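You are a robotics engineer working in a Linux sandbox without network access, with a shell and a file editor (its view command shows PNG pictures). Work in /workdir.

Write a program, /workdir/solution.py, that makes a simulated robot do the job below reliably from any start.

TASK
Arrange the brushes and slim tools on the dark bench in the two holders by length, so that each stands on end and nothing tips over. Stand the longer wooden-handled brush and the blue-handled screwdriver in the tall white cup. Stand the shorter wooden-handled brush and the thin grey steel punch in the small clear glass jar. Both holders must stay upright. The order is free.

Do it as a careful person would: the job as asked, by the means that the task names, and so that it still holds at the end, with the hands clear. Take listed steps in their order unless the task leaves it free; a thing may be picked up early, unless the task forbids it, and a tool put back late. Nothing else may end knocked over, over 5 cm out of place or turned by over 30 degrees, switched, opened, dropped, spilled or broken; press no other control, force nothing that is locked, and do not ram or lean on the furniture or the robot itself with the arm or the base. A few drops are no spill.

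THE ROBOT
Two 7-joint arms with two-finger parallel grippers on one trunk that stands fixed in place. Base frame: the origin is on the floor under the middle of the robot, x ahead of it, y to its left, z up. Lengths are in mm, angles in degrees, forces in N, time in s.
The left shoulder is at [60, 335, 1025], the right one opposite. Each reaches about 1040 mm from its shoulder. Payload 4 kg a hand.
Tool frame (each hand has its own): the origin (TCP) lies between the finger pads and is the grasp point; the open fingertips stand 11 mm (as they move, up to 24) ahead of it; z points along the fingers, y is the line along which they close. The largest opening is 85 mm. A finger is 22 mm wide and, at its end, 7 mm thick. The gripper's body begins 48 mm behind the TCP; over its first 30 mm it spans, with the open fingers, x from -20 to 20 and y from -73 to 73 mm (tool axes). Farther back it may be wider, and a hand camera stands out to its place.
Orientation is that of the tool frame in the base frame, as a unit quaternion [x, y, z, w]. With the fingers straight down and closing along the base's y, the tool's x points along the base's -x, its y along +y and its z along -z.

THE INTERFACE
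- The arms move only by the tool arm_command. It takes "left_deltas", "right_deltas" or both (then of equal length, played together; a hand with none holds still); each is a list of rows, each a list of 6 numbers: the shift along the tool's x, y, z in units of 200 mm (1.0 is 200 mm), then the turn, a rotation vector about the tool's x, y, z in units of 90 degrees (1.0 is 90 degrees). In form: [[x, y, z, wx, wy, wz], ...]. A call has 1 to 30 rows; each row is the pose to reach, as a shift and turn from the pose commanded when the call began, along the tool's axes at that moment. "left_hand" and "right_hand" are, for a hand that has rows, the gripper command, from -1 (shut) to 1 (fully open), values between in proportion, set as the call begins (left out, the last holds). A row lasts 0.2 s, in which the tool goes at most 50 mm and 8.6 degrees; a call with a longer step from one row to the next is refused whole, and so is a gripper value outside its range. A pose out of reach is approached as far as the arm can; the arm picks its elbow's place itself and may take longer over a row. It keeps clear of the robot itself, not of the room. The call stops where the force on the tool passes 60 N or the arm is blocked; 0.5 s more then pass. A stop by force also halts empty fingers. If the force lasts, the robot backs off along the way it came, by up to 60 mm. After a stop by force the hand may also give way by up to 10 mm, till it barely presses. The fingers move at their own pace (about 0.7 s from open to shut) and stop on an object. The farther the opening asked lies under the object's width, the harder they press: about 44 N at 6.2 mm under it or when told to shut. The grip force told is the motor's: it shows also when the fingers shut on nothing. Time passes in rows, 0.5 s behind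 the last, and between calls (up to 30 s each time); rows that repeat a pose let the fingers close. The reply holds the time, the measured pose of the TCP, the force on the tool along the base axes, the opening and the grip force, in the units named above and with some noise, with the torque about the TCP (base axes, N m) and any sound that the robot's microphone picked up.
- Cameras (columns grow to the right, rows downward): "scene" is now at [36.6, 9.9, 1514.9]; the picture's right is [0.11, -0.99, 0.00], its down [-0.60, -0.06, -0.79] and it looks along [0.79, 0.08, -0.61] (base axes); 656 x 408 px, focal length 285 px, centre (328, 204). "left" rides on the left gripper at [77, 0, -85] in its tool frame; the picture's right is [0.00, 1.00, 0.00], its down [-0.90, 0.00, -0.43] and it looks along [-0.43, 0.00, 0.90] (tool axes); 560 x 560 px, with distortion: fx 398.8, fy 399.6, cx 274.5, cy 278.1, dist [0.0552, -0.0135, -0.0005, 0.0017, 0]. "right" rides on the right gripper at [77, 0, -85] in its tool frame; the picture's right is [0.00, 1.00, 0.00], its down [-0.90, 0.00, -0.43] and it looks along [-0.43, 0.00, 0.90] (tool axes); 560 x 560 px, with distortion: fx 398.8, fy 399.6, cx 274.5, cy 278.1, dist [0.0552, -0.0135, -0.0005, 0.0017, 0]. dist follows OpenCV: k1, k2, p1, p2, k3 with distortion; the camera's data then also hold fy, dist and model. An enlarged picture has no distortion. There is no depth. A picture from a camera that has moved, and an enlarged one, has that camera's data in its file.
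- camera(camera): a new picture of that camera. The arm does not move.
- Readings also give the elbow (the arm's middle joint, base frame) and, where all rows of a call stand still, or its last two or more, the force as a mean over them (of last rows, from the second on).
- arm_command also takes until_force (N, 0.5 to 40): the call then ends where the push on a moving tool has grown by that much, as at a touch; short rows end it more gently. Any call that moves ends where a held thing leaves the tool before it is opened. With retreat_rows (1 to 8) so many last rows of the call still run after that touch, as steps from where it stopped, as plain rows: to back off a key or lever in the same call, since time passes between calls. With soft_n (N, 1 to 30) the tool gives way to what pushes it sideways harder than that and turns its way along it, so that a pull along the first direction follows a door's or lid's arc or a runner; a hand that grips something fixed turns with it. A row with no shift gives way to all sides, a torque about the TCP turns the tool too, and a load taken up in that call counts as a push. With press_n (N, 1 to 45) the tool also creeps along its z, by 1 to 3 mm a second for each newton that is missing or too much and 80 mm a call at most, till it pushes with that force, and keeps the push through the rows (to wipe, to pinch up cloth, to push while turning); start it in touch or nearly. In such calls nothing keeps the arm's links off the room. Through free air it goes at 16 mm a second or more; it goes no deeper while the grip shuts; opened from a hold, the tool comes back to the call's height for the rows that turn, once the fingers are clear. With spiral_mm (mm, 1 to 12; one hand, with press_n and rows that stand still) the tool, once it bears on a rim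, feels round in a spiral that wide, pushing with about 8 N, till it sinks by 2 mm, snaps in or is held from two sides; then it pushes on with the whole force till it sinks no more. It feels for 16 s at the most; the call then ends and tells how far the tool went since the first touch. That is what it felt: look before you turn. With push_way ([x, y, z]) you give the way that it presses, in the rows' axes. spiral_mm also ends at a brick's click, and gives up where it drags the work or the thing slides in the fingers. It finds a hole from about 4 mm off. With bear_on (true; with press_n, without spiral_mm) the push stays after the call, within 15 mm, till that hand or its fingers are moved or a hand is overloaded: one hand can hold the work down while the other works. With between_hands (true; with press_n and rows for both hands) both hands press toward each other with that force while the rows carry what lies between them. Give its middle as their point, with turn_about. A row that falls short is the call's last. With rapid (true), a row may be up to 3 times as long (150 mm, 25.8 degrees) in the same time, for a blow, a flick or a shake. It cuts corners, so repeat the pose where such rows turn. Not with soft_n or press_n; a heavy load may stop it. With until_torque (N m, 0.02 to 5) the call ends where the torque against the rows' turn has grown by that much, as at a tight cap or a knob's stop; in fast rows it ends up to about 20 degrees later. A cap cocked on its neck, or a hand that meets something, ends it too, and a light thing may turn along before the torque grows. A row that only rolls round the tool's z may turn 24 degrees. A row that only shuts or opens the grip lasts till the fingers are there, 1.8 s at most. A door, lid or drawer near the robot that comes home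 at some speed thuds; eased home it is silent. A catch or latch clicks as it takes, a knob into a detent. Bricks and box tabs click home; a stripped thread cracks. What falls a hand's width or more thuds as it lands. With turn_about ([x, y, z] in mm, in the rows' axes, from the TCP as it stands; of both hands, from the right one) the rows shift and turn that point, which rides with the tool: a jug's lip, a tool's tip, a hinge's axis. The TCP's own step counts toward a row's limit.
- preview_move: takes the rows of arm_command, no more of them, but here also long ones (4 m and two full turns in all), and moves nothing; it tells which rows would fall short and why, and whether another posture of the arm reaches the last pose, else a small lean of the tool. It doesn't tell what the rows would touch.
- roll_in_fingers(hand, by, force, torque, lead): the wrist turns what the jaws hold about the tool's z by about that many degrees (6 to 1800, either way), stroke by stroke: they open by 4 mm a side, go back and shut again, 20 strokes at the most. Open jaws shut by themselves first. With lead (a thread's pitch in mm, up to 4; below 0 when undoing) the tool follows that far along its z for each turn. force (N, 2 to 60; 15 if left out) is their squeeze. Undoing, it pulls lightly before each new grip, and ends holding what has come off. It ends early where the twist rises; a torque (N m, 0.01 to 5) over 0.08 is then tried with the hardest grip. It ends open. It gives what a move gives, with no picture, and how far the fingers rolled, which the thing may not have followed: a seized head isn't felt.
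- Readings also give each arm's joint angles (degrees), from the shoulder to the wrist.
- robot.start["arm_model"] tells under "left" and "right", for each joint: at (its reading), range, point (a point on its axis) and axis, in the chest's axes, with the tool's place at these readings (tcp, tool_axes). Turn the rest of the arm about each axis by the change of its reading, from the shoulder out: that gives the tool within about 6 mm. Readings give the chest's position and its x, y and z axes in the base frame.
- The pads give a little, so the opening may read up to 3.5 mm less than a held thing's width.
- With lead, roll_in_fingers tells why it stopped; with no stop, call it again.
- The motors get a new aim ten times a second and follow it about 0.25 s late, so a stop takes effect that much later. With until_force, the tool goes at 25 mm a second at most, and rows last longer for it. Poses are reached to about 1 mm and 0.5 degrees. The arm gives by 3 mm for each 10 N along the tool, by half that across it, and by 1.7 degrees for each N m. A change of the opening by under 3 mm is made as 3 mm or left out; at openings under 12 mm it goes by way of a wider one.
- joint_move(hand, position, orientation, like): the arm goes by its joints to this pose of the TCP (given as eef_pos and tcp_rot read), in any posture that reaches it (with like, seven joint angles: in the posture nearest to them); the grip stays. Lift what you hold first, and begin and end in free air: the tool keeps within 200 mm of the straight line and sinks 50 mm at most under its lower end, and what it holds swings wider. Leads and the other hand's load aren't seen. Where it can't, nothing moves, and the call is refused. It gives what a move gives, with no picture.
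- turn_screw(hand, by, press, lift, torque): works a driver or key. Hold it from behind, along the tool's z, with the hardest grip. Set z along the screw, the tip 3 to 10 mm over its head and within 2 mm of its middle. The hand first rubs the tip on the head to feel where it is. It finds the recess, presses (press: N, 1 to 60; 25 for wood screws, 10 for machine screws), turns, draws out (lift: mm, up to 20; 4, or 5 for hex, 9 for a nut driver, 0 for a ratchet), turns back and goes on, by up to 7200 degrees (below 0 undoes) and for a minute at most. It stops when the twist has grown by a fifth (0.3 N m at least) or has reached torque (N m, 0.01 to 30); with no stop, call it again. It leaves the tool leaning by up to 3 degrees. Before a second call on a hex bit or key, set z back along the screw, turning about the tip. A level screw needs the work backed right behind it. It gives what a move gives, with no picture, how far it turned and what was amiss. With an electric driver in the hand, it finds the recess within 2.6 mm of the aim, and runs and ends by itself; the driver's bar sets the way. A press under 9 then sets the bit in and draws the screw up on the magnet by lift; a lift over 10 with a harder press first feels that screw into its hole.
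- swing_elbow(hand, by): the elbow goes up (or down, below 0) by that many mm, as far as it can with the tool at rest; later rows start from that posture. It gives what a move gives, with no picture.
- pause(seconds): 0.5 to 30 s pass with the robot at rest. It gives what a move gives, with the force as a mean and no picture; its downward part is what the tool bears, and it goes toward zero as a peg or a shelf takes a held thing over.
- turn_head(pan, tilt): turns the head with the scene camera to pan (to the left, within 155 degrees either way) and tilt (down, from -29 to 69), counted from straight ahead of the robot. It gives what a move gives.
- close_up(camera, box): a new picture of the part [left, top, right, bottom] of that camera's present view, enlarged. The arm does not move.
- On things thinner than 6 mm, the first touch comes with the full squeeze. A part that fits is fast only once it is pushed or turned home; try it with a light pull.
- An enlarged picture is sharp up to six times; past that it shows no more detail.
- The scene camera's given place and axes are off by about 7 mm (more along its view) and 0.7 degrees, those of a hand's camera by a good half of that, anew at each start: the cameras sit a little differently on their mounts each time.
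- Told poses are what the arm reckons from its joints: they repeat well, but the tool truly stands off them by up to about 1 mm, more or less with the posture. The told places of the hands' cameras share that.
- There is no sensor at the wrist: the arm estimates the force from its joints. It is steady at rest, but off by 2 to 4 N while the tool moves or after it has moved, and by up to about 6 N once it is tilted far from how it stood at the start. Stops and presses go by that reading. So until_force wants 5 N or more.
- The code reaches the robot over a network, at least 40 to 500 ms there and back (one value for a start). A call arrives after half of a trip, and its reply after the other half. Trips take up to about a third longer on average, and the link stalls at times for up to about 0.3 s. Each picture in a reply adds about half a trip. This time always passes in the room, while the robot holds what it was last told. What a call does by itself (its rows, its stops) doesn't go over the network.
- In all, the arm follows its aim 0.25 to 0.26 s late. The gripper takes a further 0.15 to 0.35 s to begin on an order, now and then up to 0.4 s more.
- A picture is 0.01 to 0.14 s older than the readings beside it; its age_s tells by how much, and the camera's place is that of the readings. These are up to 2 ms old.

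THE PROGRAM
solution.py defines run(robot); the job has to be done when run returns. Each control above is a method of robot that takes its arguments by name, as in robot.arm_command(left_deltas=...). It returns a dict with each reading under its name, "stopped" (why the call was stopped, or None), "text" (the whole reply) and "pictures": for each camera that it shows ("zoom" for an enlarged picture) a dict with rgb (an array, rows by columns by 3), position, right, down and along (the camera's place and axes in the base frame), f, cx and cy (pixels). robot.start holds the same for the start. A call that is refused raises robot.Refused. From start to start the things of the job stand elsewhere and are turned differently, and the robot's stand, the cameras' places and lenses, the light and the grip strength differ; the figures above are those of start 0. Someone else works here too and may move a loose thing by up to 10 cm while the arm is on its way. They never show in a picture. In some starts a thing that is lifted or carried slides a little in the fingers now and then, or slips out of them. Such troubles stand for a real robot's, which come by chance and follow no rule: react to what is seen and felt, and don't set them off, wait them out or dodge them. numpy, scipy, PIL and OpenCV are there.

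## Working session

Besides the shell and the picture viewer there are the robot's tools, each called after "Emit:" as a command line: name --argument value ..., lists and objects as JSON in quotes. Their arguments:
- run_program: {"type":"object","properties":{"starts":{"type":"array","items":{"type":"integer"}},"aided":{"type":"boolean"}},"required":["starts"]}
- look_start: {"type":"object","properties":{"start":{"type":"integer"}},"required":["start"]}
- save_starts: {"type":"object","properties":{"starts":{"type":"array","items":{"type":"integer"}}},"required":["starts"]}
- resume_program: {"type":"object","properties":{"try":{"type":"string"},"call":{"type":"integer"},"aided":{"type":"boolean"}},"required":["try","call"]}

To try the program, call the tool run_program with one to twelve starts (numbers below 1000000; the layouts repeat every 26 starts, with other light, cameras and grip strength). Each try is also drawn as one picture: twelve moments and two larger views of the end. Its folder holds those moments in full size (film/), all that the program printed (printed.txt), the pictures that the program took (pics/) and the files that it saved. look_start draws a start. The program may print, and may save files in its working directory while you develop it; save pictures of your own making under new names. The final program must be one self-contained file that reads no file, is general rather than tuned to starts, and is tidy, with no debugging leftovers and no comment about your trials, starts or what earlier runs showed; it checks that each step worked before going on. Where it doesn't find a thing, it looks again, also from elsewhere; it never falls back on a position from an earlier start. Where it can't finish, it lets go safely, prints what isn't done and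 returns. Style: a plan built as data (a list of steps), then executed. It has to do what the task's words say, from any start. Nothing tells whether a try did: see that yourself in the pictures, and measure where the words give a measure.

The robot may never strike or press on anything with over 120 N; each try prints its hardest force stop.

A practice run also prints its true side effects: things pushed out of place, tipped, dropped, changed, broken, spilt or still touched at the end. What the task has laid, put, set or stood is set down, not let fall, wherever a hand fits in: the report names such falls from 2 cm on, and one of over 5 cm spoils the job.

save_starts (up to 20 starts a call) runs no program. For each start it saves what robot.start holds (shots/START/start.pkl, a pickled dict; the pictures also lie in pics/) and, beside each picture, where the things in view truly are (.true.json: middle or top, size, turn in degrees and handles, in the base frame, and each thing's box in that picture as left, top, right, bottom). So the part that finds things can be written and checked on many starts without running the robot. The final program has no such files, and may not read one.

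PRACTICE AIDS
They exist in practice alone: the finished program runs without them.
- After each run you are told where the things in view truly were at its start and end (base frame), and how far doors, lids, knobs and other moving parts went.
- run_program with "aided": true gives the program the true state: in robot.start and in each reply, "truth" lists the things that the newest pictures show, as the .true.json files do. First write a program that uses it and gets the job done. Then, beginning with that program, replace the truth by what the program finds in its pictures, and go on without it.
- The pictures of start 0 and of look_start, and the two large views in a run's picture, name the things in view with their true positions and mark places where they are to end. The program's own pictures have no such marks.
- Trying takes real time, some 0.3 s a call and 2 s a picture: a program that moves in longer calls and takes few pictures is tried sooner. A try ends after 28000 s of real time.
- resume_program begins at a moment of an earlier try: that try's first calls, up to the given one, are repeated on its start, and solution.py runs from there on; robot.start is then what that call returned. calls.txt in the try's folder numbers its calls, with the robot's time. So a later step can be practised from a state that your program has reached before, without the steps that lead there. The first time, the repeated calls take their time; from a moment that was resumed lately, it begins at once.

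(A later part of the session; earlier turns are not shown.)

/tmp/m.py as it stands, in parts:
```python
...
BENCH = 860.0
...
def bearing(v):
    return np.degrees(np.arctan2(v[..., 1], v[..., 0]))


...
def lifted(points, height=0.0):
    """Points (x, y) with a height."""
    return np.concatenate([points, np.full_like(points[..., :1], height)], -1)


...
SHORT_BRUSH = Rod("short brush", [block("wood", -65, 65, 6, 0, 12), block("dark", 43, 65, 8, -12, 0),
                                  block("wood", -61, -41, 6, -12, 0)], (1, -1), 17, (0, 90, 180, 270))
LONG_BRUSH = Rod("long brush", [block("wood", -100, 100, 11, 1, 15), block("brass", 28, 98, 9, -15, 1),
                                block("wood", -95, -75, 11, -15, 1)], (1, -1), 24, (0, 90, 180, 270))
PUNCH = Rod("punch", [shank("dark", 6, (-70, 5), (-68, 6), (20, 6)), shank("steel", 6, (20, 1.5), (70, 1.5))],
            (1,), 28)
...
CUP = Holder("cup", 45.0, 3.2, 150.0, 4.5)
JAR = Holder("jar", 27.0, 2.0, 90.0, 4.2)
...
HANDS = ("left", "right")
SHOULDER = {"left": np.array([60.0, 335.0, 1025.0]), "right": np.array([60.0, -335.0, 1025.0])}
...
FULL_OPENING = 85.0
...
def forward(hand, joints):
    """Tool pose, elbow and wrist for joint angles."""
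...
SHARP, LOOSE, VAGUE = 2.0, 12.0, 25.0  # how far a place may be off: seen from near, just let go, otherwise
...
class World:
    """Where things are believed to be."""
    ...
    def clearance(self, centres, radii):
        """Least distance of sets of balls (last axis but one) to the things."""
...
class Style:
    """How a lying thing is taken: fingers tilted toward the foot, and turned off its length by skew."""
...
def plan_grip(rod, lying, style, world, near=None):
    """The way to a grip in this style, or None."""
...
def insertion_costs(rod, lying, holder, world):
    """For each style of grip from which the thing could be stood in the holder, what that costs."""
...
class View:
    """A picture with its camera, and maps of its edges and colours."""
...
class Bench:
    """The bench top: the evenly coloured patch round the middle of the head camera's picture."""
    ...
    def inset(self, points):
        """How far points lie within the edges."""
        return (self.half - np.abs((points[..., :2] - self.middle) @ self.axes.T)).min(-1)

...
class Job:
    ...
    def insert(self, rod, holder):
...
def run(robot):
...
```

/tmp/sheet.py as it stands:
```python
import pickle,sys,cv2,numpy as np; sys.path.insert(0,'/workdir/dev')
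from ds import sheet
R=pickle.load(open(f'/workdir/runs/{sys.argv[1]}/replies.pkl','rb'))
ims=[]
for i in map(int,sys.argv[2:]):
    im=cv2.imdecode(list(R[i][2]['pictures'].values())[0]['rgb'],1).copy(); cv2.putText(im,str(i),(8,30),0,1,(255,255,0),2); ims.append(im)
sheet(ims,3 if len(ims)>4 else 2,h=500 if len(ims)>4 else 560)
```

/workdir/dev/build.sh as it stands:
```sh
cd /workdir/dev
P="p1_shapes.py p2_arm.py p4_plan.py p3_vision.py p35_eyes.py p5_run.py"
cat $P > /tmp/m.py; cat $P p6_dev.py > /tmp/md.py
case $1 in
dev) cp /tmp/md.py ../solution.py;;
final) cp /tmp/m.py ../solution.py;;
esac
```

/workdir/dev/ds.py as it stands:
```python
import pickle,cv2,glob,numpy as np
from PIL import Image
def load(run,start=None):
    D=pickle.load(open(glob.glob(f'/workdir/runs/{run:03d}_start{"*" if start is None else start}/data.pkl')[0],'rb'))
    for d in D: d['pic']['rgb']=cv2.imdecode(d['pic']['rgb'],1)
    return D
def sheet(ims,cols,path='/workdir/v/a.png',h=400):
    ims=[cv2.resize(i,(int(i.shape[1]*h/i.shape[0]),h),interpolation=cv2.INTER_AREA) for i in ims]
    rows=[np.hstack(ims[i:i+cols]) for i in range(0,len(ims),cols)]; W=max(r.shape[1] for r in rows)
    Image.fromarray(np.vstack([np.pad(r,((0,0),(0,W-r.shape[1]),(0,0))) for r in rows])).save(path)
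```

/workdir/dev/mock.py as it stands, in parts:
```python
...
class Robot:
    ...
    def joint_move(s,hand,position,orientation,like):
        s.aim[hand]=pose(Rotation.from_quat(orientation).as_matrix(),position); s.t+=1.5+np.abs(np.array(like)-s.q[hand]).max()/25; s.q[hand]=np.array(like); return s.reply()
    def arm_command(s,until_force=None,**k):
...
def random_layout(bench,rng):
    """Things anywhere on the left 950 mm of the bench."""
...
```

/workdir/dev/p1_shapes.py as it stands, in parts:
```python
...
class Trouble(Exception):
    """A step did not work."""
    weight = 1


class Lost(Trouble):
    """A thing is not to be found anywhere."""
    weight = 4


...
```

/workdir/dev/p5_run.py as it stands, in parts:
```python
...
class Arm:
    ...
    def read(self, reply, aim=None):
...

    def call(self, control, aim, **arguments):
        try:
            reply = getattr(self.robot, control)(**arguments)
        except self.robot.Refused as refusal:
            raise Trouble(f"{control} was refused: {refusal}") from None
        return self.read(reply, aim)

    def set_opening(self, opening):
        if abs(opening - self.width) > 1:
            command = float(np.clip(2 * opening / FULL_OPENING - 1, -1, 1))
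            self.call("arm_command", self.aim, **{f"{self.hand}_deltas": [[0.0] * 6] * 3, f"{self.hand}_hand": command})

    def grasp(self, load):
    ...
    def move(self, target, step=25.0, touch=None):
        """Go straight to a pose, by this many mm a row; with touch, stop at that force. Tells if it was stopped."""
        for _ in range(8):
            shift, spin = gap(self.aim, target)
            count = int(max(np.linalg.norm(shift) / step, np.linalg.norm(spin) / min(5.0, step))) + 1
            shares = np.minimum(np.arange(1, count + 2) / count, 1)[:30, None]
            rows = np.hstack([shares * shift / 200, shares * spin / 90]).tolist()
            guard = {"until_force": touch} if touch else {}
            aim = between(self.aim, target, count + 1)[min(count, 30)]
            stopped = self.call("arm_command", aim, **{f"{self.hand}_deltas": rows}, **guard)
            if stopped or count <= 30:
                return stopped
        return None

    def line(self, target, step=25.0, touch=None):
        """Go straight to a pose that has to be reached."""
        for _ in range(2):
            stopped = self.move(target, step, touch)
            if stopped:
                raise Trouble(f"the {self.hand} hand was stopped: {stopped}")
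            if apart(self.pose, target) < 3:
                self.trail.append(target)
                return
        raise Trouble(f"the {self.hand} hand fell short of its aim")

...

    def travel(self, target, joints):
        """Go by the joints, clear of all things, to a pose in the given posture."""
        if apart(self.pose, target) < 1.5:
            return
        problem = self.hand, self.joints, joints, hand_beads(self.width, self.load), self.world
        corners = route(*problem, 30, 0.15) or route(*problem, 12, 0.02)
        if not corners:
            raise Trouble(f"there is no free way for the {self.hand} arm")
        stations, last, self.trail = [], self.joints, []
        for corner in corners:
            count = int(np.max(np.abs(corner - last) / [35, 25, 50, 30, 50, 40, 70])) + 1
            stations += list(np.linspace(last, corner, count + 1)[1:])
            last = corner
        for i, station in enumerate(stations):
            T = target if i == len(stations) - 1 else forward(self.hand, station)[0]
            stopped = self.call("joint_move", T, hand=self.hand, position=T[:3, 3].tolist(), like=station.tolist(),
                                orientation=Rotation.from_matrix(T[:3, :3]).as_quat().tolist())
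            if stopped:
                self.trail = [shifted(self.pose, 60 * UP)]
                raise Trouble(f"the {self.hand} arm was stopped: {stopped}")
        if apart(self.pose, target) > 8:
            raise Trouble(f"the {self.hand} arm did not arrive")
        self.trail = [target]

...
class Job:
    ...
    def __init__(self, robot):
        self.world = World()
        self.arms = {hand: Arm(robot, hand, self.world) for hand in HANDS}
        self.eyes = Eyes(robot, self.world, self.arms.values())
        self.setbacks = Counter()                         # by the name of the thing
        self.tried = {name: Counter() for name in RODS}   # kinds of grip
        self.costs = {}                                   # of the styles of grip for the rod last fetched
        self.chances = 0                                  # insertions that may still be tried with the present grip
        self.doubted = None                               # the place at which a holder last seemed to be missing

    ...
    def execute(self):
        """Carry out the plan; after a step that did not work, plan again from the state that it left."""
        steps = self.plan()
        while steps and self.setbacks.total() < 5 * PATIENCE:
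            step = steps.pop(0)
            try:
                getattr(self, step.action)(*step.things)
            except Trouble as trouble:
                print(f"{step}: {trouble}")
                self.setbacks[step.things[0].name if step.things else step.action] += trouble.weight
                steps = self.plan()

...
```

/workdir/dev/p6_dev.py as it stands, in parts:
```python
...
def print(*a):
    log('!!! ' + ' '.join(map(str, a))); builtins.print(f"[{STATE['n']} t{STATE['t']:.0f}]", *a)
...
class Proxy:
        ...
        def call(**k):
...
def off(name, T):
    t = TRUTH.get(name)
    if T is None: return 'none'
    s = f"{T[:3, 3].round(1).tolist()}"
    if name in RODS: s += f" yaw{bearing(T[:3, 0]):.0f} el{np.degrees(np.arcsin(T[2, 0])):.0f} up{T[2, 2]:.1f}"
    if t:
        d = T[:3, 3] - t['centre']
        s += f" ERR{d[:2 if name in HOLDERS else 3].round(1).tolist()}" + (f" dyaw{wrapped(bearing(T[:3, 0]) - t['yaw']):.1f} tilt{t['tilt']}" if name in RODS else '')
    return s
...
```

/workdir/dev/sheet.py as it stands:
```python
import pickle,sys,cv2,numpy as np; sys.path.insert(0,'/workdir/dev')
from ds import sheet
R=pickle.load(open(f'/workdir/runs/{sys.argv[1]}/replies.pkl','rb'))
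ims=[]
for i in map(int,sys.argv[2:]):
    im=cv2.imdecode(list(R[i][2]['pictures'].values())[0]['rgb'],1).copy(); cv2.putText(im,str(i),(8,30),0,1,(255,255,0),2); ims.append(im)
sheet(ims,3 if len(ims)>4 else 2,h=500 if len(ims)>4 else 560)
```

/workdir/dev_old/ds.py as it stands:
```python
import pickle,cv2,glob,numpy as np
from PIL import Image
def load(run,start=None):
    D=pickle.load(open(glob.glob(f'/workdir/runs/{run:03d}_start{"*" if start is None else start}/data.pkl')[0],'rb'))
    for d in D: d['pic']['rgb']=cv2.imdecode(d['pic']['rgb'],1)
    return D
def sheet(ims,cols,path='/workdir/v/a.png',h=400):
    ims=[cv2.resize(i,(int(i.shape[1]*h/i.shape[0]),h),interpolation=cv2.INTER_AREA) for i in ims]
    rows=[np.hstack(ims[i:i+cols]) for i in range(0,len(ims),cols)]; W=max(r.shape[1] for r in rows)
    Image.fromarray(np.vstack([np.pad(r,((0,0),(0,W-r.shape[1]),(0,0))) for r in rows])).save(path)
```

View /workdir/v/a.png

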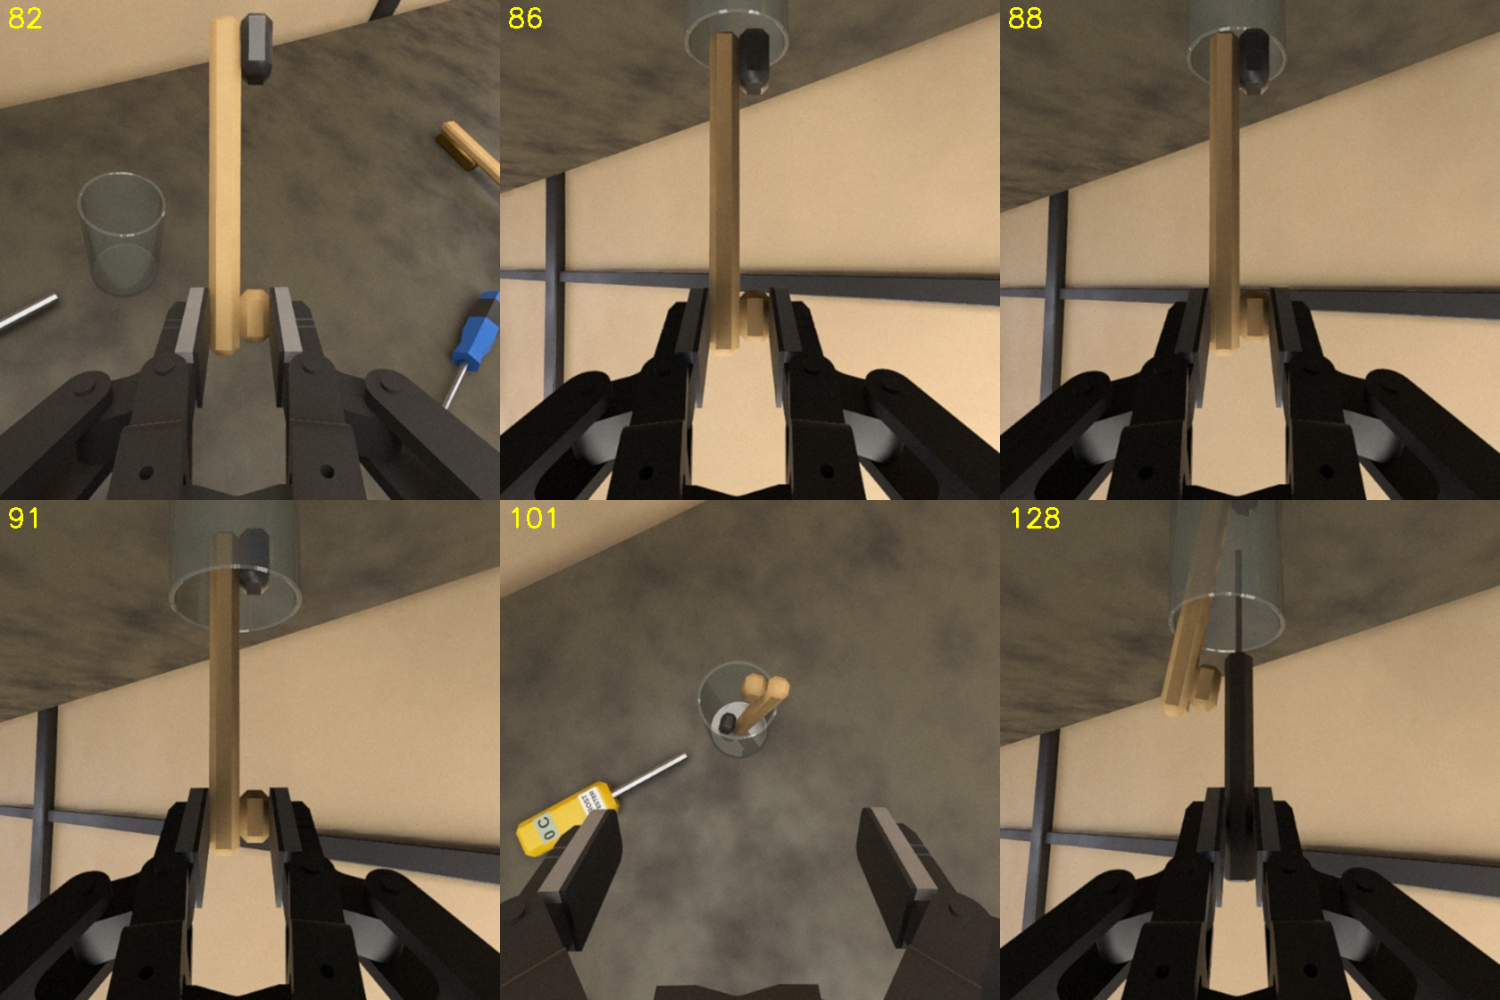

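```bash
cd /workdir/dev; python - <<'EOF'
s=open('p5_run.py').read()
old=s[s.index("    def call(self, control, aim, **arguments):"):s.index("    def set_opening(self, opening):")]
s=s.replace(old,'''    def command(self, aim, rows, **options):
        return self.read(self.robot.arm_command(**{f"{self.hand}_deltas": rows}, **options), aim)

''')
s=s.replace('''            command = float(np.clip(2 * opening / FULL_OPENING - 1, -1, 1))
            self.call("arm_command", self.aim, **{f"{self.hand}_deltas": [[0.0] * 6] * 3, f"{self.hand}_hand": command})
''','''            order = float(np.clip(2 * opening / FULL_OPENING - 1, -1, 1))
            self.command(self.aim, [[0.0] * 6] * 3, **{f"{self.hand}_hand": order})
''')
s=s.replace('''            stopped = self.call("arm_command", aim, **{f"{self.hand}_deltas": rows}, **guard)
''','''            stopped = self.command(aim, rows, **guard)
''')
s=s.replace('''    def travel(self, target, joints):''','''    def hop(self, joints, T=None, splits=3):
        """One move by the joints; if the robot refuses it, go in halves, and in the end straight. Tells if stopped."""
        T = forward(self.hand, joints)[0] if T is None else T
        try:
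            reply = self.robot.joint_move(hand=self.hand, position=T[:3, 3].tolist(), like=joints.tolist(),
                                          orientation=Rotation.from_matrix(T[:3, :3]).as_quat().tolist())
        except self.robot.Refused:
            if not splits:
                return self.move(T, 15)
            return self.hop((self.joints + joints) / 2, None, splits - 1) or self.hop(joints, T, splits - 1)
        return self.read(reply, T)

    def travel(self, target, joints):''')
old=s[s.index("        for i, station in enumerate(stations):"):s.index("            if stopped:\n                self.trail = [shifted")]
s=s.replace(old,'''        for station in stations:
            stopped = self.hop(station, target if station is stations[-1] else None)
''')
s=s.replace('''            except Trouble as trouble:
                print(f"{step}: {trouble}")
                self.setbacks[step.things[0].name if step.things else step.action] += trouble.weight
''','''            except self.mishaps as trouble:
                print(f"{step}: {trouble}")
                self.setbacks[step.things[0].name if step.things else step.action] += getattr(trouble, "weight", 1)
''')
s=s.replace('''        self.setbacks = Counter()  ''','''        self.mishaps = (Trouble, robot.Refused, ValueError, cv2.error)
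        self.setbacks = Counter()  ''')
s=s.replace('''    except Trouble as trouble:
        print(trouble)''','''    except job.mishaps as trouble:
        print(trouble)''')
open('p5_run.py','w').write(s)
s=open('p1_shapes.py').read()
s=s.replace('''    """A step did not work."""
    weight = 1
''','''    """A step did not work."""
''').replace('''    """A thing is not to be found anywhere."""''','''    """A thing is not to be found anywhere; that counts as several setbacks."""''')
open('p1_shapes.py','w').write(s)
s=open('p6_dev.py').read()
s=s.replace("np.arcsin(T[2, 0])","np.arcsin(np.clip(T[2, 0], -1, 1))")
open('p6_dev.py','w').write(s)
EOF
grep -n "self.call" p5_run.py; sh build.sh dev; OMP_NUM_THREADS=1 python mock.py 6
```

```text
--- 6
Done: all four stand in their holders.
    short:l-1/35/0 c0.4 s13 | punch:l+1/35/0 c0.7 s6 | long :r-1/27/0 c1.0 s25 | screw:r+1/27/0 c1.2 s8 sim 518s cpu 7s
```

Emit:
run_program --starts '[6,7,8,9,10,11,12]' --aided true

```text
start 6: the program ran to its end; ended at 474 s after 185 calls; force stops 0; side effects: none; picture: runs/016_start6/film.png
truly, at the start (base frame, mm): paste brush middle [585.0, 106.0, 872.0], turned -147.0 degrees; catch jar middle [836.0, -143.0, 905.0], turned -57.0 degrees; pin punch middle [514.0, 282.0, 865.0], turned -64.0 degrees; brass brush middle [747.0, -442.0, 875.0], turned 112.0 degrees; condensate cup middle [962.0, -292.0, 935.0], turned -127.0 degrees; screwdriver middle [497.0, -167.0, 872.0], turned 67.0 degrees
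truly, at the end (base frame, mm): paste brush middle [846.0, -137.0, 929.0], turned 40.0 degrees; catch jar middle [836.0, -143.0, 905.0], turned -57.0 degrees; pin punch middle [826.0, -156.0, 934.0], turned 50.0 degrees; brass brush middle [971.0, -308.0, 964.0], turned -72.0 degrees; condensate cup middle [963.0, -291.0, 935.0], turned -126.0 degrees; screwdriver middle [969.0, -268.0, 954.0], turned -116.0 degrees
[185 t474] Done: all four stand in their holders.
cpu 58 calls 185 sim 474.1

start 7: the program ran to its end; ended at 416 s after 166 calls; force stops 0; side effects: none; picture: runs/016_start7/film.png
truly, at the start (base frame, mm): paste brush middle [376.0, 391.0, 872.0], turned 49.0 degrees; catch jar middle [306.0, 590.0, 905.0], turned -173.0 degrees; pin punch middle [342.0, 891.0, 865.0], turned 12.0 degrees; brass brush middle [704.0, 435.0, 875.0], turned -91.0 degrees; condensate cup middle [618.0, 599.0, 935.0], turned 81.0 degrees; screwdriver middle [510.0, 513.0, 872.0], turned -26.0 degrees
truly, at the end (base frame, mm): paste brush middle [316.0, 599.0, 929.0], turned 29.0 degrees; catch jar middle [306.0, 590.0, 905.0], turned -172.0 degrees; pin punch middle [290.0, 587.0, 934.0], turned 8.0 degrees; brass brush middle [637.0, 597.0, 964.0], turned -13.0 degrees; condensate cup middle [618.0, 600.0, 935.0], turned 81.0 degrees; screwdriver middle [597.0, 606.0, 954.0], turned -21.0 degrees
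[166 t416] Done: all four stand in their holders.
cpu 67 calls 166 sim 415.6

start 8: the program ran to its end; ended at 496 s after 212 calls; force stops 0; side effects: none; picture: runs/016_start8/film.png
truly, at the start (base frame, mm): paste brush middle [677.0, 112.0, 872.0], turned -130.0 degrees; catch jar middle [754.0, -92.0, 905.0], turned -11.0 degrees; pin punch middle [765.0, 224.0, 865.0], turned -107.0 degrees; brass brush middle [867.0, -414.0, 875.0], turned -145.0 degrees; condensate cup middle [625.0, -54.0, 935.0], turned 179.0 degrees; screwdriver middle [634.0, -296.0, 872.0], turned 27.0 degrees
truly, at the end (base frame, mm): paste brush middle [767.0, -88.0, 929.0], turned 10.0 degrees; catch jar middle [754.0, -92.0, 905.0], turned -11.0 degrees; pin punch middle [738.0, -90.0, 934.0], turned -13.0 degrees; brass brush middle [645.0, -58.0, 964.0], turned -8.0 degrees; condensate cup middle [625.0, -54.0, 935.0], turned 179.0 degrees; screwdriver middle [603.0, -51.0, 954.0], turned -9.0 degrees
[212 t496] Done: all four stand in their holders.
cpu 78 calls 212 sim 495.8

start 9: the program ran to its end; ended at 429 s after 181 calls; force stops 0; side effects: none; picture: runs/016_start9/film.png
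truly, at the start (base frame, mm): paste brush middle [652.0, 11.0, 872.0], turned -136.0 degrees; catch jar middle [828.0, 81.0, 905.0], turned 170.0 degrees; pin punch middle [518.0, 105.0, 865.0], turned 101.0 degrees; brass brush middle [700.0, -378.0, 875.0], turned 65.0 degrees; condensate cup middle [934.0, -162.0, 935.0], turned 169.0 degrees; screwdriver middle [505.0, -224.0, 872.0], turned -87.0 degrees
truly, at the end (base frame, mm): paste brush middle [837.0, 67.0, 928.0], turned -17.0 degrees; catch jar middle [828.0, 81.0, 905.0], turned 170.0 degrees; pin punch middle [823.0, 86.0, 928.0], turned -22.0 degrees; brass brush middle [962.0, -171.0, 960.0], turned 164.0 degrees; condensate cup middle [934.0, -162.0, 935.0], turned 169.0 degrees; screwdriver middle [912.0, -150.0, 954.0], turned -49.0 degrees
[181 t428] Done: all four stand in their holders.
cpu 61 calls 181 sim 428.5

start 10: the program ran to its end; ended at 481 s after 201 calls; force stops 0; side effects: none; picture: runs/016_start10/film.png
truly, at the start (base frame, mm): paste brush middle [493.0, 243.0, 872.0], turned 76.0 degrees; catch jar middle [969.0, 139.0, 905.0], turned 46.0 degrees; pin punch middle [592.0, 384.0, 865.0], turned 135.0 degrees; brass brush middle [559.0, -262.0, 875.0], turned 29.0 degrees; condensate cup middle [864.0, -129.0, 935.0], turned -70.0 degrees; screwdriver middle [678.0, 77.0, 872.0], turned -114.0 degrees
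truly, at the end (base frame, mm): paste brush middle [975.0, 148.0, 929.0], turned -108.0 degrees; catch jar middle [969.0, 139.0, 905.0], turned 45.0 degrees; pin punch middle [958.0, 128.0, 934.0], turned 34.0 degrees; brass brush middle [891.0, -137.0, 959.0], turned 163.0 degrees; condensate cup middle [864.0, -129.0, 935.0], turned -70.0 degrees; screwdriver middle [845.0, -136.0, 954.0], turned 62.0 degrees
[201 t481] Done: all four stand in their holders.
cpu 63 calls 201 sim 480.6

start 11: the program ran to its end; ended at 532 s after 211 calls; force stops 0; side effects: none; picture: runs/016_start11/film.png
truly, at the start (base frame, mm): paste brush middle [540.0, 120.0, 872.0], turned 16.0 degrees; catch jar middle [809.0, 115.0, 905.0], turned -153.0 degrees; pin punch middle [806.0, 404.0, 865.0], turned -102.0 degrees; brass brush middle [635.0, -436.0, 875.0], turned -155.0 degrees; condensate cup middle [806.0, -190.0, 935.0], turned 2.0 degrees; screwdriver middle [656.0, -92.0, 872.0], turned -86.0 degrees
truly, at the end (base frame, mm): paste brush middle [812.0, 105.0, 929.0], turned 97.0 degrees; catch jar middle [809.0, 115.0, 905.0], turned -153.0 degrees; pin punch middle [803.0, 130.0, 934.0], turned -72.0 degrees; brass brush middle [822.0, -202.0, 964.0], turned -40.0 degrees; condensate cup middle [806.0, -190.0, 935.0], turned 2.0 degrees; screwdriver middle [791.0, -174.0, 954.0], turned -49.0 degrees
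[211 t532] Done: all four stand in their holders.
cpu 71 calls 211 sim 531.9

start 12: the program ran to its end; ended at 535 s after 218 calls; force stops 0; side effects: none; picture: runs/016_start12/film.png
truly, at the start (base frame, mm): paste brush middle [513.0, 179.0, 872.0], turned 104.0 degrees; catch jar middle [811.0, 22.0, 905.0], turned -82.0 degrees; pin punch middle [625.0, 212.0, 865.0], turned 166.0 degrees; brass brush middle [614.0, -213.0, 875.0], turned 105.0 degrees; condensate cup middle [577.0, -25.0, 935.0], turned -29.0 degrees; screwdriver middle [461.0, -171.0, 872.0], turned -98.0 degrees
truly, at the end (base frame, mm): paste brush middle [817.0, 33.0, 929.0], turned -112.0 degrees; catch jar middle [811.0, 22.0, 905.0], turned -82.0 degrees; pin punch middle [817.0, 18.0, 928.0], turned 157.0 degrees; brass brush middle [583.0, 2.0, 959.0], turned -103.0 degrees; condensate cup middle [577.0, -25.0, 935.0], turned -28.0 degrees; screwdriver middle [552.0, -25.0, 954.0], turned 15.0 degrees
[77 t179] fetch 'punch' 'jar': the fingers missed the punch
[106 t248] insert 'punch' 'jar': the jar seems to have moved
[218 t535] Done: all four stand in their holders.
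cpu 83 calls 218 sim 534.8
```

```bash
cd /workdir; awk '/== locate punch/{f=1} f' runs/016_start12/trace.txt | head -75 | cut -c1-170; grep -h "REFUSED" runs/016_*/trace.txt
```

```text
== locate punch
== fetch punch jar
== take Style(hand='left', foot=1, tilt=10, skew=0, middle=False) cost 6.2
66 t152.8 joint l [858.0, -22.0, 1241.1] q[16, 39, -11, 60, -36, 6, -4] dq2 w85.0 F[-1.2, -1.7, -3.2] 
67 t155.5 joint l [929.2, 163.1, 1293.7] q[12, 43, -16, 53, -77, -30, -7] dq2 w85.0 F[-0.8, -2.5, -1.2] 
68 t158.3 joint l [840.6, 291.7, 1113.1] q[6, 47, -27, 46, -116, -68, -8] dq1 w85.0 F[-0.8, 0.9, -0.7] 
69 t161.1 joint l [619.0, 212.1, 1016.4] q[1, 51, -38, 39, -153, -105, -11] dq2 w85.0 F[-0.6, 0.0, 0.2] 
70 --- camera {'camera': 'left'}
      punch q0.67 [627.3, 212.5, 865.2] yaw166 el0 up1.0 ERR[2.3, 0.5, 0.2] dyaw-0.2 tilt0 0.6s
71 t164.9 arm_c l [619.1, 212.0, 1016.6] q[1, 52, -38, 39, -153, -105, -11] rows3 w30.4 F[-0.8, 0.0, 0.3] 
72 t166.7 arm_c l [663.5, 203.0, 925.8] q[3, 61, -36, 35, -150, -99, -9] rows6 w30.4 F[-0.5, -0.9, 1.8] 
73 --- camera {'camera': 'left'}
      punch q0.67 [626.9, 212.4, 865.2] yaw166 el0 up1.0 ERR[1.9, 0.4, 0.2] dyaw0.3 tilt0 0.7s
74 t170.4 arm_c l [671.2, 201.7, 893.1] q[3, 64, -36, 36, -149, -96, -9] rows8 w30.4 F[-1.4, 0.5, 4.5] 
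75 t174.4 arm_c l [671.1, 201.8, 886.0] q[3, 64, -36, 36, -149, -95, -10] rows21 w30.4 F[0.4, 0.0, 3.7] ["stopped in row 17 (left hand): the force on the tool changed by 
76 t176.2 arm_c l [671.8, 201.1, 895.1] q[3, 63, -36, 36, -149, -96, -10] rows3 w5.6 F[-2.2, 0.4, 12.2] 
77 t178.8 arm_c l [671.7, 200.9, 896.3] q[3, 63, -37, 36, -149, -96, -10] rows3 w30.8 F[-0.4, 0.5, 0.2] 
!!! fetch 'punch' 'jar': the fingers missed the punch
== withdraw 
78 t180.4 arm_c l [663.8, 203.4, 916.8] q[3, 62, -37, 34, -149, -99, -9] rows5 w30.8 F[-1.4, -1.2, -0.2] 
79 t183.8 arm_c l [620.6, 212.2, 1006.8] q[1, 53, -40, 39, -152, -105, -12] rows14 w30.8 F[0.0, -0.1, -0.5] 
== locate cup
== locate jar
== locate punch
== search punch
80 t187.7 joint l [614.7, 192.5, 993.6] q[3, 44, -39, 59, -144, -88, 38] dq2 w30.8 F[-0.9, -0.4, 1.2] 
81 t191.0 joint l [588.6, 176.8, 983.9] q[6, 34, -34, 80, -140, -71, 88] dq1 w30.8 F[0.0, 0.4, 0.8] 
82 t193.2 arm_c l [588.7, 176.8, 983.8] q[6, 34, -34, 80, -140, -71, 88] rows3 w85.0 F[0.1, 0.4, 0.8] 
83 --- camera {'camera': 'left'}
      punch q0.67 [626.3, 212.2, 865.2] yaw166 el0 up1.0 ERR[1.3, 0.2, 0.2] dyaw-0.5 tilt0 0.5s
== fetch punch jar
== take Style(hand='left', foot=1, tilt=10, skew=0, middle=False) cost 6.8
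84 t198.4 joint l [614.8, 196.6, 997.9] q[4, 43, -35, 59, -147, -88, 40] dq1 w85.0 F[-1.8, -0.9, 0.9] 
85 t201.7 joint l [619.9, 211.5, 1016.5] q[2, 52, -36, 39, -154, -105, -9] dq1 w84.7 F[0.5, -1.8, -0.3] 
86 --- camera {'camera': 'left'}
      punch q0.66 [627.2, 212.4, 865.2] yaw166 el0 up1.0 ERR[2.2, 0.4, 0.2] dyaw-0.2 tilt0 0.5s
87 t205.0 arm_c l [619.9, 211.7, 1016.8] q[2, 51, -36, 39, -154, -105, -9] rows3 w30.1 F[0.7, -1.8, -0.8] 
88 t206.8 arm_c l [663.9, 202.5, 926.4] q[4, 61, -35, 34, -151, -100, -8] rows6 w30.1 F[-3.2, -1.7, 1.1] 
89 --- camera {'camera': 'left'}
      punch q0.66 [626.2, 212.4, 865.2] yaw166 el0 up1.0 ERR[1.2, 0.4, 0.2] dyaw0.1 tilt0 0.7s
90 t210.3 arm_c l [670.1, 201.9, 892.5] q[3, 64, -35, 36, -151, -96, -9] rows8 w30.1 F[0.3, -0.3, 1.2] 
91 t214.0 arm_c l [670.4, 201.6, 886.0] q[3, 64, -35, 36, -150, -95, -9] rows21 w30.1 F[-1.3, 0.4, 1.5] ["stopped in row 15 (left hand): the force on the tool changed by 
92 t215.6 arm_c l [670.7, 202.1, 888.5] q[3, 64, -35, 36, -150, -95, -9] rows3 w10.5 F[-2.6, 2.1, 4.9] 
93 t217.3 arm_c l [662.9, 203.4, 925.9] q[3, 61, -36, 35, -151, -99, -9] rows6 w10.5 F[-1.1, -1.4, 0.2] 
94 t219.2 arm_c l [619.9, 212.2, 1016.8] q[1, 52, -38, 39, -153, -105, -10] rows6 w10.5 F[-1.5, -1.6, -1.9] 
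95 --- camera {'camera': 'left'}
      held punch q0.72 [575.5, 223.3, 992.3] yaw166 el-2 up0.9 ERR[0.5, 0.3, -1.7] dyaw-0.0 tilt31 foot moved [-0.3, 0.9, 4.4] 0.3s
== insert punch jar
      insertion (np.float64(3.55), np.float64(4.7)) 0.1s
96 t222.7 joint l [734.7, 220.0, 989.7] q[3, 47, -31, 55, -140, -72, 19] dq2 w10.5 F[-2.8, -1.5, -0.4] 
97 t225.4 joint l [803.0, 190.0, 1012.7] q[6, 41, -21, 71, -128, -40, 48] dq3 w10.5 F[-3.4, 0.0, -2.9] 
98 t228.3 joint l [789.3, 117.7, 1031.1] q[9, 35, -12, 87, -114, -7, 76] dq5 w10.5 F[-0.8, -1.4, -2.6] 
99 t230.9 joint l [679.4, 40.5, 1027.8] q[15, 29, 1, 103, -108, 27, 108] dq1 w10.5 F[0.3, -2.7, -2.6] 
100 --- camera {'camera': 'left'}
      held punch q0.71 [721.4, 17.3, 1046.5] yaw-20 el46 up0.7 ERR[1.4, -0.7, 0.5] dyaw-0.7 tilt48 foot moved [0.1, -0.2, -0.7] 0.3s
      jar q0.45 [812.1, 22.0, 860.0] ERR[1.1, 0.0] 0.5s
      long brush q0.46 [612.7, -209.6, 875.0] yaw105 el0 up1.0 ERR[-1.3, 3.4, 0.0] dyaw-0.1 tilt0 0.7s
      insertion (np.float64(3.04), np.float64(4.7)) 0.1s
101 t238.7 joint l [711.1, 37.9, 1052.1] q[13, 32, 2, 102, -122, 35, 40] dq1 w10.5 F[-1.5, -2.1, -4.8] 
102 t243.0 joint l [750.7, 51.4, 1081.3] q[11, 35, 0, 101, -137, 42, -29] dq1 w10.5 F[0.2, -2.0, -2.0] 
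103 --- camera {'camera': 'left'}
      held punch q0.83 [768.7, 37.1, 1034.7] yaw28 el-89 up0.0 ERR[1.7, -0.9, 0.7] dyaw-120.8 tilt89 foot moved [-0.1, 0.2, 0.5] 0.3s
      may_be_there True
104 t244.9 arm_c l [786.1, 23.3, 1081.3] q[13, 39, -1, 92, -137, 37, -31] rows4 w10.5 F[-1.4, -0.4, -2.2] 
105 t248.1 arm_c l [785.8, 23.0, 1034.7] q[14, 44, 1, 94, -142, 42, -26] rows13 w10.5 F[-1.1, -1.8, -0.7] 
106 --- camera {'camera': 'left'}
      may_be_there False
!!! insert 'punch' 'jar': the jar seems to have moved
== withdraw 
107 t250.3 arm_c l [786.3, 23.5, 1081.8] q[13, 39, -1, 92, -137, 37, -31] rows7 w10.5 F[-0.7, -1.3, -3.4] 
108 t252.3 arm_c l [751.1, 51.8, 1081.7] q[11, 35, 0, 100, -137, 42, -29] rows7 w10.5 F[-0.7, -2.7, -1.3] 
== insert punch jar
      insertion (np.float64(2.55), np.float64(4.7)) 0.1s
109 t256.9 joint l [711.7, 38.6, 1051.1] q[13, 32, 1, 102, -122, 36, 39] dq1 w10.5 F[-0.9, -2.0, -1.6] 
110 t262.5 joint l [681.1, 39.6, 1027.5] q[15, 29, 2, 103, -108, 28, 108] dq2 w10.5 F[-1.7, -1.2, -2.1] 
181 joint_move REFUSED it found no way there; nothing moved
184 joint_move REFUSED it found no way there; nothing moved
```

```bash
cd /workdir; cat > dev/ends.py <<'EOF'
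"""Sheet of the last hand pictures of cup and jar in each try of a run."""
import glob,sys,cv2,numpy as np,re; sys.path.insert(0,'/workdir/dev')
from ds import sheet
from PIL import Image
ims=[]
for d in sorted(sum((glob.glob(f'/workdir/runs/{int(a):03d}_start*') for a in sys.argv[1:]),[]),key=lambda d:int(d.split('start')[1])):
    for f in sorted(glob.glob(d+'/pics/*.png'),key=lambda f:int(f.split('/')[-1].split('_')[0]))[-2:]:
        im=np.array(Image.open(f).convert('RGB'))[70:390,120:440].copy(); im=cv2.resize(im,(400,400),interpolation=cv2.INTER_CUBIC); cv2.putText(im,d.split('_')[-1],(8,30),0,.9,(255,255,0),2); ims.append(im)
sheet(ims,6 if len(ims)>12 else 4,h=270 if len(ims)>12 else 380)
EOF
python dev/ends.py 16
```

```text
(no output)
```

View /workdir/v/a.png

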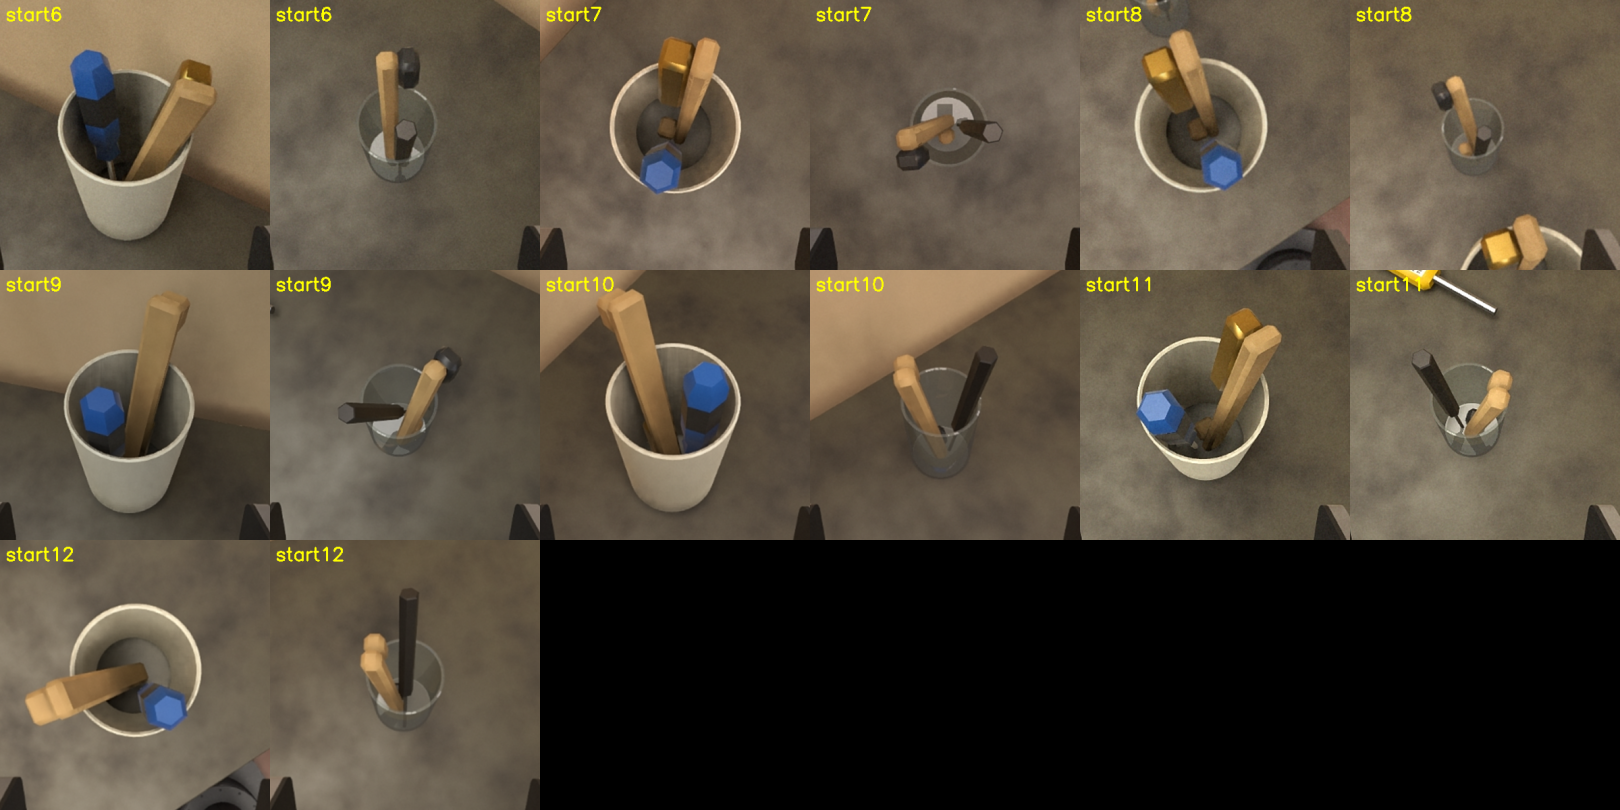

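```bash
cd /workdir; grep -h "== take" runs/01[126]_start*/trace.txt | grep True; export OMP_NUM_THREADS=1; (python dev/mock.py 29 30 54 42 > /tmp/o1.txt 2>&1 &  python dev/mock.py 31 53 69 22 > /tmp/o2.txt 2>&1; wait); cat /tmp/o1.txt /tmp/o2.txt | cut -c1-260 | uniq -c
```

```text
== take Style(hand='left', foot=1, tilt=30, skew=15, middle=True) cost 1.5
== take Style(hand='left', foot=-1, tilt=43, skew=0, middle=True) cost 0.1
== take Style(hand='left', foot=-1, tilt=30, skew=-15, middle=True) cost 1.7
== take Style(hand='left', foot=-1, tilt=43, skew=0, middle=True) cost 1.1
== take Style(hand='left', foot=-1, tilt=30, skew=0, middle=True) cost 1.1
      1 --- 29
      8 fetch 'punch' 'jar': no grip on the punch serves to stand it in the jar
      1 Not done: the punch was not seen to stand in the jar
      1     short:r+1/35/0 c0.2 s12 | long :l-1/35/0 c0.3 s25 | screw:l+1/35/0 c0.5 s9 sim 545s cpu 21s
      1 --- 30
      8 fetch 'punch' 'jar': no grip on the punch serves to stand it in the jar
      1 Not done: the punch was not seen to stand in the jar
      1     short:l+1/35/0 c0.3 s12 | long :r-1/43/12 c2.4 s25 | screw:l+1/10/12 c3.9 s9 sim 408s cpu 14s
      1 --- 54
      8 fetch 'punch' 'jar': no grip on the punch serves to stand it in the jar
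      1 Not done: the punch was not seen to stand in the jar
      1     short:l-1/10/-12 c3.8 s13 | long :r+1/27/-12 c2.8 s25 | screw:l+1/35/0 c1.5 s9 sim 448s cpu 12s
      1 --- 42
      8 fetch 'long brush' 'cup': no grip on the long brush serves to stand it in the cup
      1 Not done: the long brush was not seen to stand in the cup
      1     short:l-1/35/0 c0.3 s13 | punch:l+1/35/0 c0.9 s6 | screw:l+1/35/0 c0.8 s22 sim 546s cpu 22s
      1 --- 31
      8 fetch 'long brush' 'cup': no grip on the long brush serves to stand it in the cup
      1 Not done: the long brush was not seen to stand in the cup
      1     short:r+1/35/0 c0.7 s12 | punch:l-1/30/0M c0.2 | punch:r+1/35/0 c0.5 s6 | screw:l+1/35/0 c0.3 s22 sim 654s cpu 25s
      1 --- 53
      8 fetch 'short brush' 'jar': no grip on the short brush serves to stand it in the jar
      8 fetch 'punch' 'jar': no grip on the punch serves to stand it in the jar
      1 Not done: the short brush was not seen to stand in the jar; the punch was not seen to stand in the jar
      1     long :l+1/35/0 c0.5 s25 | screw:l+1/10/0 c2.3 s9 sim 588s cpu 74s
      1 --- 69
      8 fetch 'short brush' 'jar': no grip on the short brush serves to stand it in the jar
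      1 Not done: the short brush was not seen to stand in the jar
      1     long :r-1/35/0 c0.3 s25 | screw:l-1/43/0M c0.1 | screw:r+1/35/0 c0.3 s9 | punch:l-1/15/0M c0.2 | punch:l+1/27/0 c2.3 s19 sim 664s cpu 51s
      1 --- 22
      1    MOCK unreachable right [ 928. -162.  899.] None
      1 fetch 'long brush' 'cup': the right hand fell short of its aim
      1    MOCK unreachable right [ 928. -162.  899.] None
      1 fetch 'long brush' 'cup': the right hand fell short of its aim
      1    MOCK unreachable right [ 928. -162.  899.] None
      1 fetch 'long brush' 'cup': the right hand fell short of its aim
      1    MOCK unreachable right [ 928. -162.  899.] None
      1 fetch 'long brush' 'cup': the right hand fell short of its aim
      1    MOCK unreachable right [ 928. -162.  899.] None
      1 fetch 'long brush' 'cup': the right hand fell short of its aim
      1    MOCK unreachable right [ 928. -162.  899.] None
      1 fetch 'long brush' 'cup': the right hand fell short of its aim
      1    MOCK unreachable right [ 928. -162.  899.] None
      1 fetch 'long brush' 'cup': the right hand fell short of its aim
      1    MOCK unreachable right [ 928. -162.  899.] None
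      1 fetch 'long brush' 'cup': the right hand fell short of its aim
      1 Not done: the long brush was not seen to stand in the cup
      1     short:l-1/35/0 c0.3 s13 | punch:l+1/10/0 c4.3 s7 | long :r+1/43/30M c3.4 | long :r+1/43/30M c3.4 | long :r+1/43/30M c3.4 | long :r+1/43/30M c3.4 | long :r+1/43/30M c3.4 | long :r+1/43/30M c3.4 | long :r+1/43/30M c3.4 | long :r+1/43/30M c3.4 | screw:r+1/35/
```

```bash
cd /workdir; cat > dev/why.py <<'EOF'
import sys; sys.path.insert(0,'/workdir/dev')
from mock import *
def setup(a):
    s=a%13; start=pickle.load(open(f'/workdir/shots/{s}/start.pkl','rb')); bench=Bench(View(start['pictures']['scene']))
    P=random_layout(bench,np.random.default_rng(a))
    pts=bench.CORNER+bench.CELL*np.moveaxis(np.indices(bench.CELLS),0,-1); bench.bare=np.minimum(bench.inset(pts),World(P).clearance(lifted(pts,BENCH+10)[...,None,:],0))
    return World(P,{n:SHARP for n in P},{},bench)
if __name__=='__main__':
  for a,rod,holder in ((29,PUNCH,JAR),(30,PUNCH,JAR),(54,PUNCH,JAR),(42,LONG_BRUSH,CUP),(31,LONG_BRUSH,CUP),(53,SHORT_BRUSH,JAR),(69,SHORT_BRUSH,JAR),(22,LONG_BRUSH,CUP)):
    w=setup(a); L=w.places[rod.name]
    print('---',a,rod.name,{n:(T[:2,3].round().tolist(),round(float(bearing(T[:3,0])))) for n,T in w.places.items()})
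    costs=insertion_costs(rod,L,holder,w)
    styles=[Style(*v,True) for v in itertools.product(HANDS,(1,-1),(0,15,30,43),(0,15,-15,30,-30,45,-45))]
    g=[s for s in styles if plan_grip(rod,L,s,w)]; g2=[s for s in styles if plan_grip(rod,L,s,World({rod.name:L},bench=w.bench))]
    print('   insertion styles',len(costs),'relay grips',len(g),'alone',len(g2),'d',[round(np.linalg.norm((L[:3,3]-s)[:2])) for s in SHOULDER.values()],'holder d',[round(np.linalg.norm((w.places[holder.name][:3,3]-s)[:2])) for s in SHOULDER.values()])
EOF
OMP_NUM_THREADS=1 python dev/why.py
```

```text
--- 29 punch {'cup': ([713.0, 218.0], 0), 'jar': ([597.0, 136.0], 0), 'long brush': ([481.0, -163.0], 86), 'screwdriver': ([705.0, -197.0], -6), 'short brush': ([710.0, 69.0], 67), 'punch': ([829.0, 178.0], 116)}
   insertion styles 10 relay grips 0 alone 8 d [784, 924] holder d [573, 714]
--- 30 punch {'cup': ([716.0, 108.0], 0), 'jar': ([794.0, 358.0], 0), 'long brush': ([926.0, -392.0], 118), 'screwdriver': ([662.0, 202.0], -147), 'short brush': ([755.0, 293.0], -35), 'punch': ([877.0, 393.0], 156)}
   insertion styles 7 relay grips 0 alone 9 d [819, 1094] holder d [735, 1010]
--- 54 punch {'cup': ([836.0, 169.0], 0), 'jar': ([870.0, 418.0], 0), 'long brush': ([921.0, -171.0], 52), 'screwdriver': ([598.0, 260.0], 104), 'short brush': ([633.0, 425.0], 32), 'punch': ([965.0, 327.0], 81)}
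   insertion styles 5 relay grips 0 alone 0 d [905, 1122] holder d [814, 1106]
--- 42 long brush {'cup': ([681.0, -180.0], 0), 'jar': ([805.0, -48.0], 0), 'long brush': ([938.0, -6.0], -86), 'screwdriver': ([494.0, -57.0], -62), 'short brush': ([758.0, 156.0], 128), 'punch': ([647.0, 375.0], 16)}
   insertion styles 20 relay grips 0 alone 0 d [942, 938] holder d [806, 640]
--- 31 long brush {'cup': ([482.0, -289.0], 0), 'jar': ([679.0, 13.0], 0), 'long brush': ([921.0, -93.0], 109), 'screwdriver': ([614.0, 110.0], 37), 'short brush': ([569.0, 248.0], 7), 'punch': ([794.0, 166.0], -174)}
   insertion styles 20 relay grips 0 alone 0 d [961, 894] holder d [753, 424]
--- 53 short brush {'cup': ([851.0, 248.0], 0), 'jar': ([954.0, 245.0], 0), 'long brush': ([826.0, -4.0], -65), 'screwdriver': ([621.0, 109.0], -144), 'short brush': ([768.0, 396.0], -40), 'punch': ([697.0, 225.0], -40)}
   insertion styles 0 relay grips 18 alone 18 d [710, 1018] holder d [898, 1066]
--- 69 short brush {'cup': ([763.0, -81.0], 0), 'jar': ([863.0, -59.0], 0), 'long brush': ([902.0, -224.0], -164), 'screwdriver': ([689.0, 92.0], 103), 'short brush': ([838.0, 179.0], -170), 'punch': ([719.0, 284.0], 173)}
   insertion styles 0 relay grips 15 alone 15 d [794, 933] holder d [894, 849]
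--- 22 long brush {'cup': ([562.0, 85.0], 0), 'jar': ([780.0, 408.0], 0), 'long brush': ([940.0, -167.0], -53), 'screwdriver': ([614.0, -233.0], 67), 'short brush': ([661.0, 411.0], -120), 'punch': ([681.0, 259.0], -147)}
   insertion styles 20 relay grips 2 alone 2 d [1013, 896] holder d [561, 654]
```

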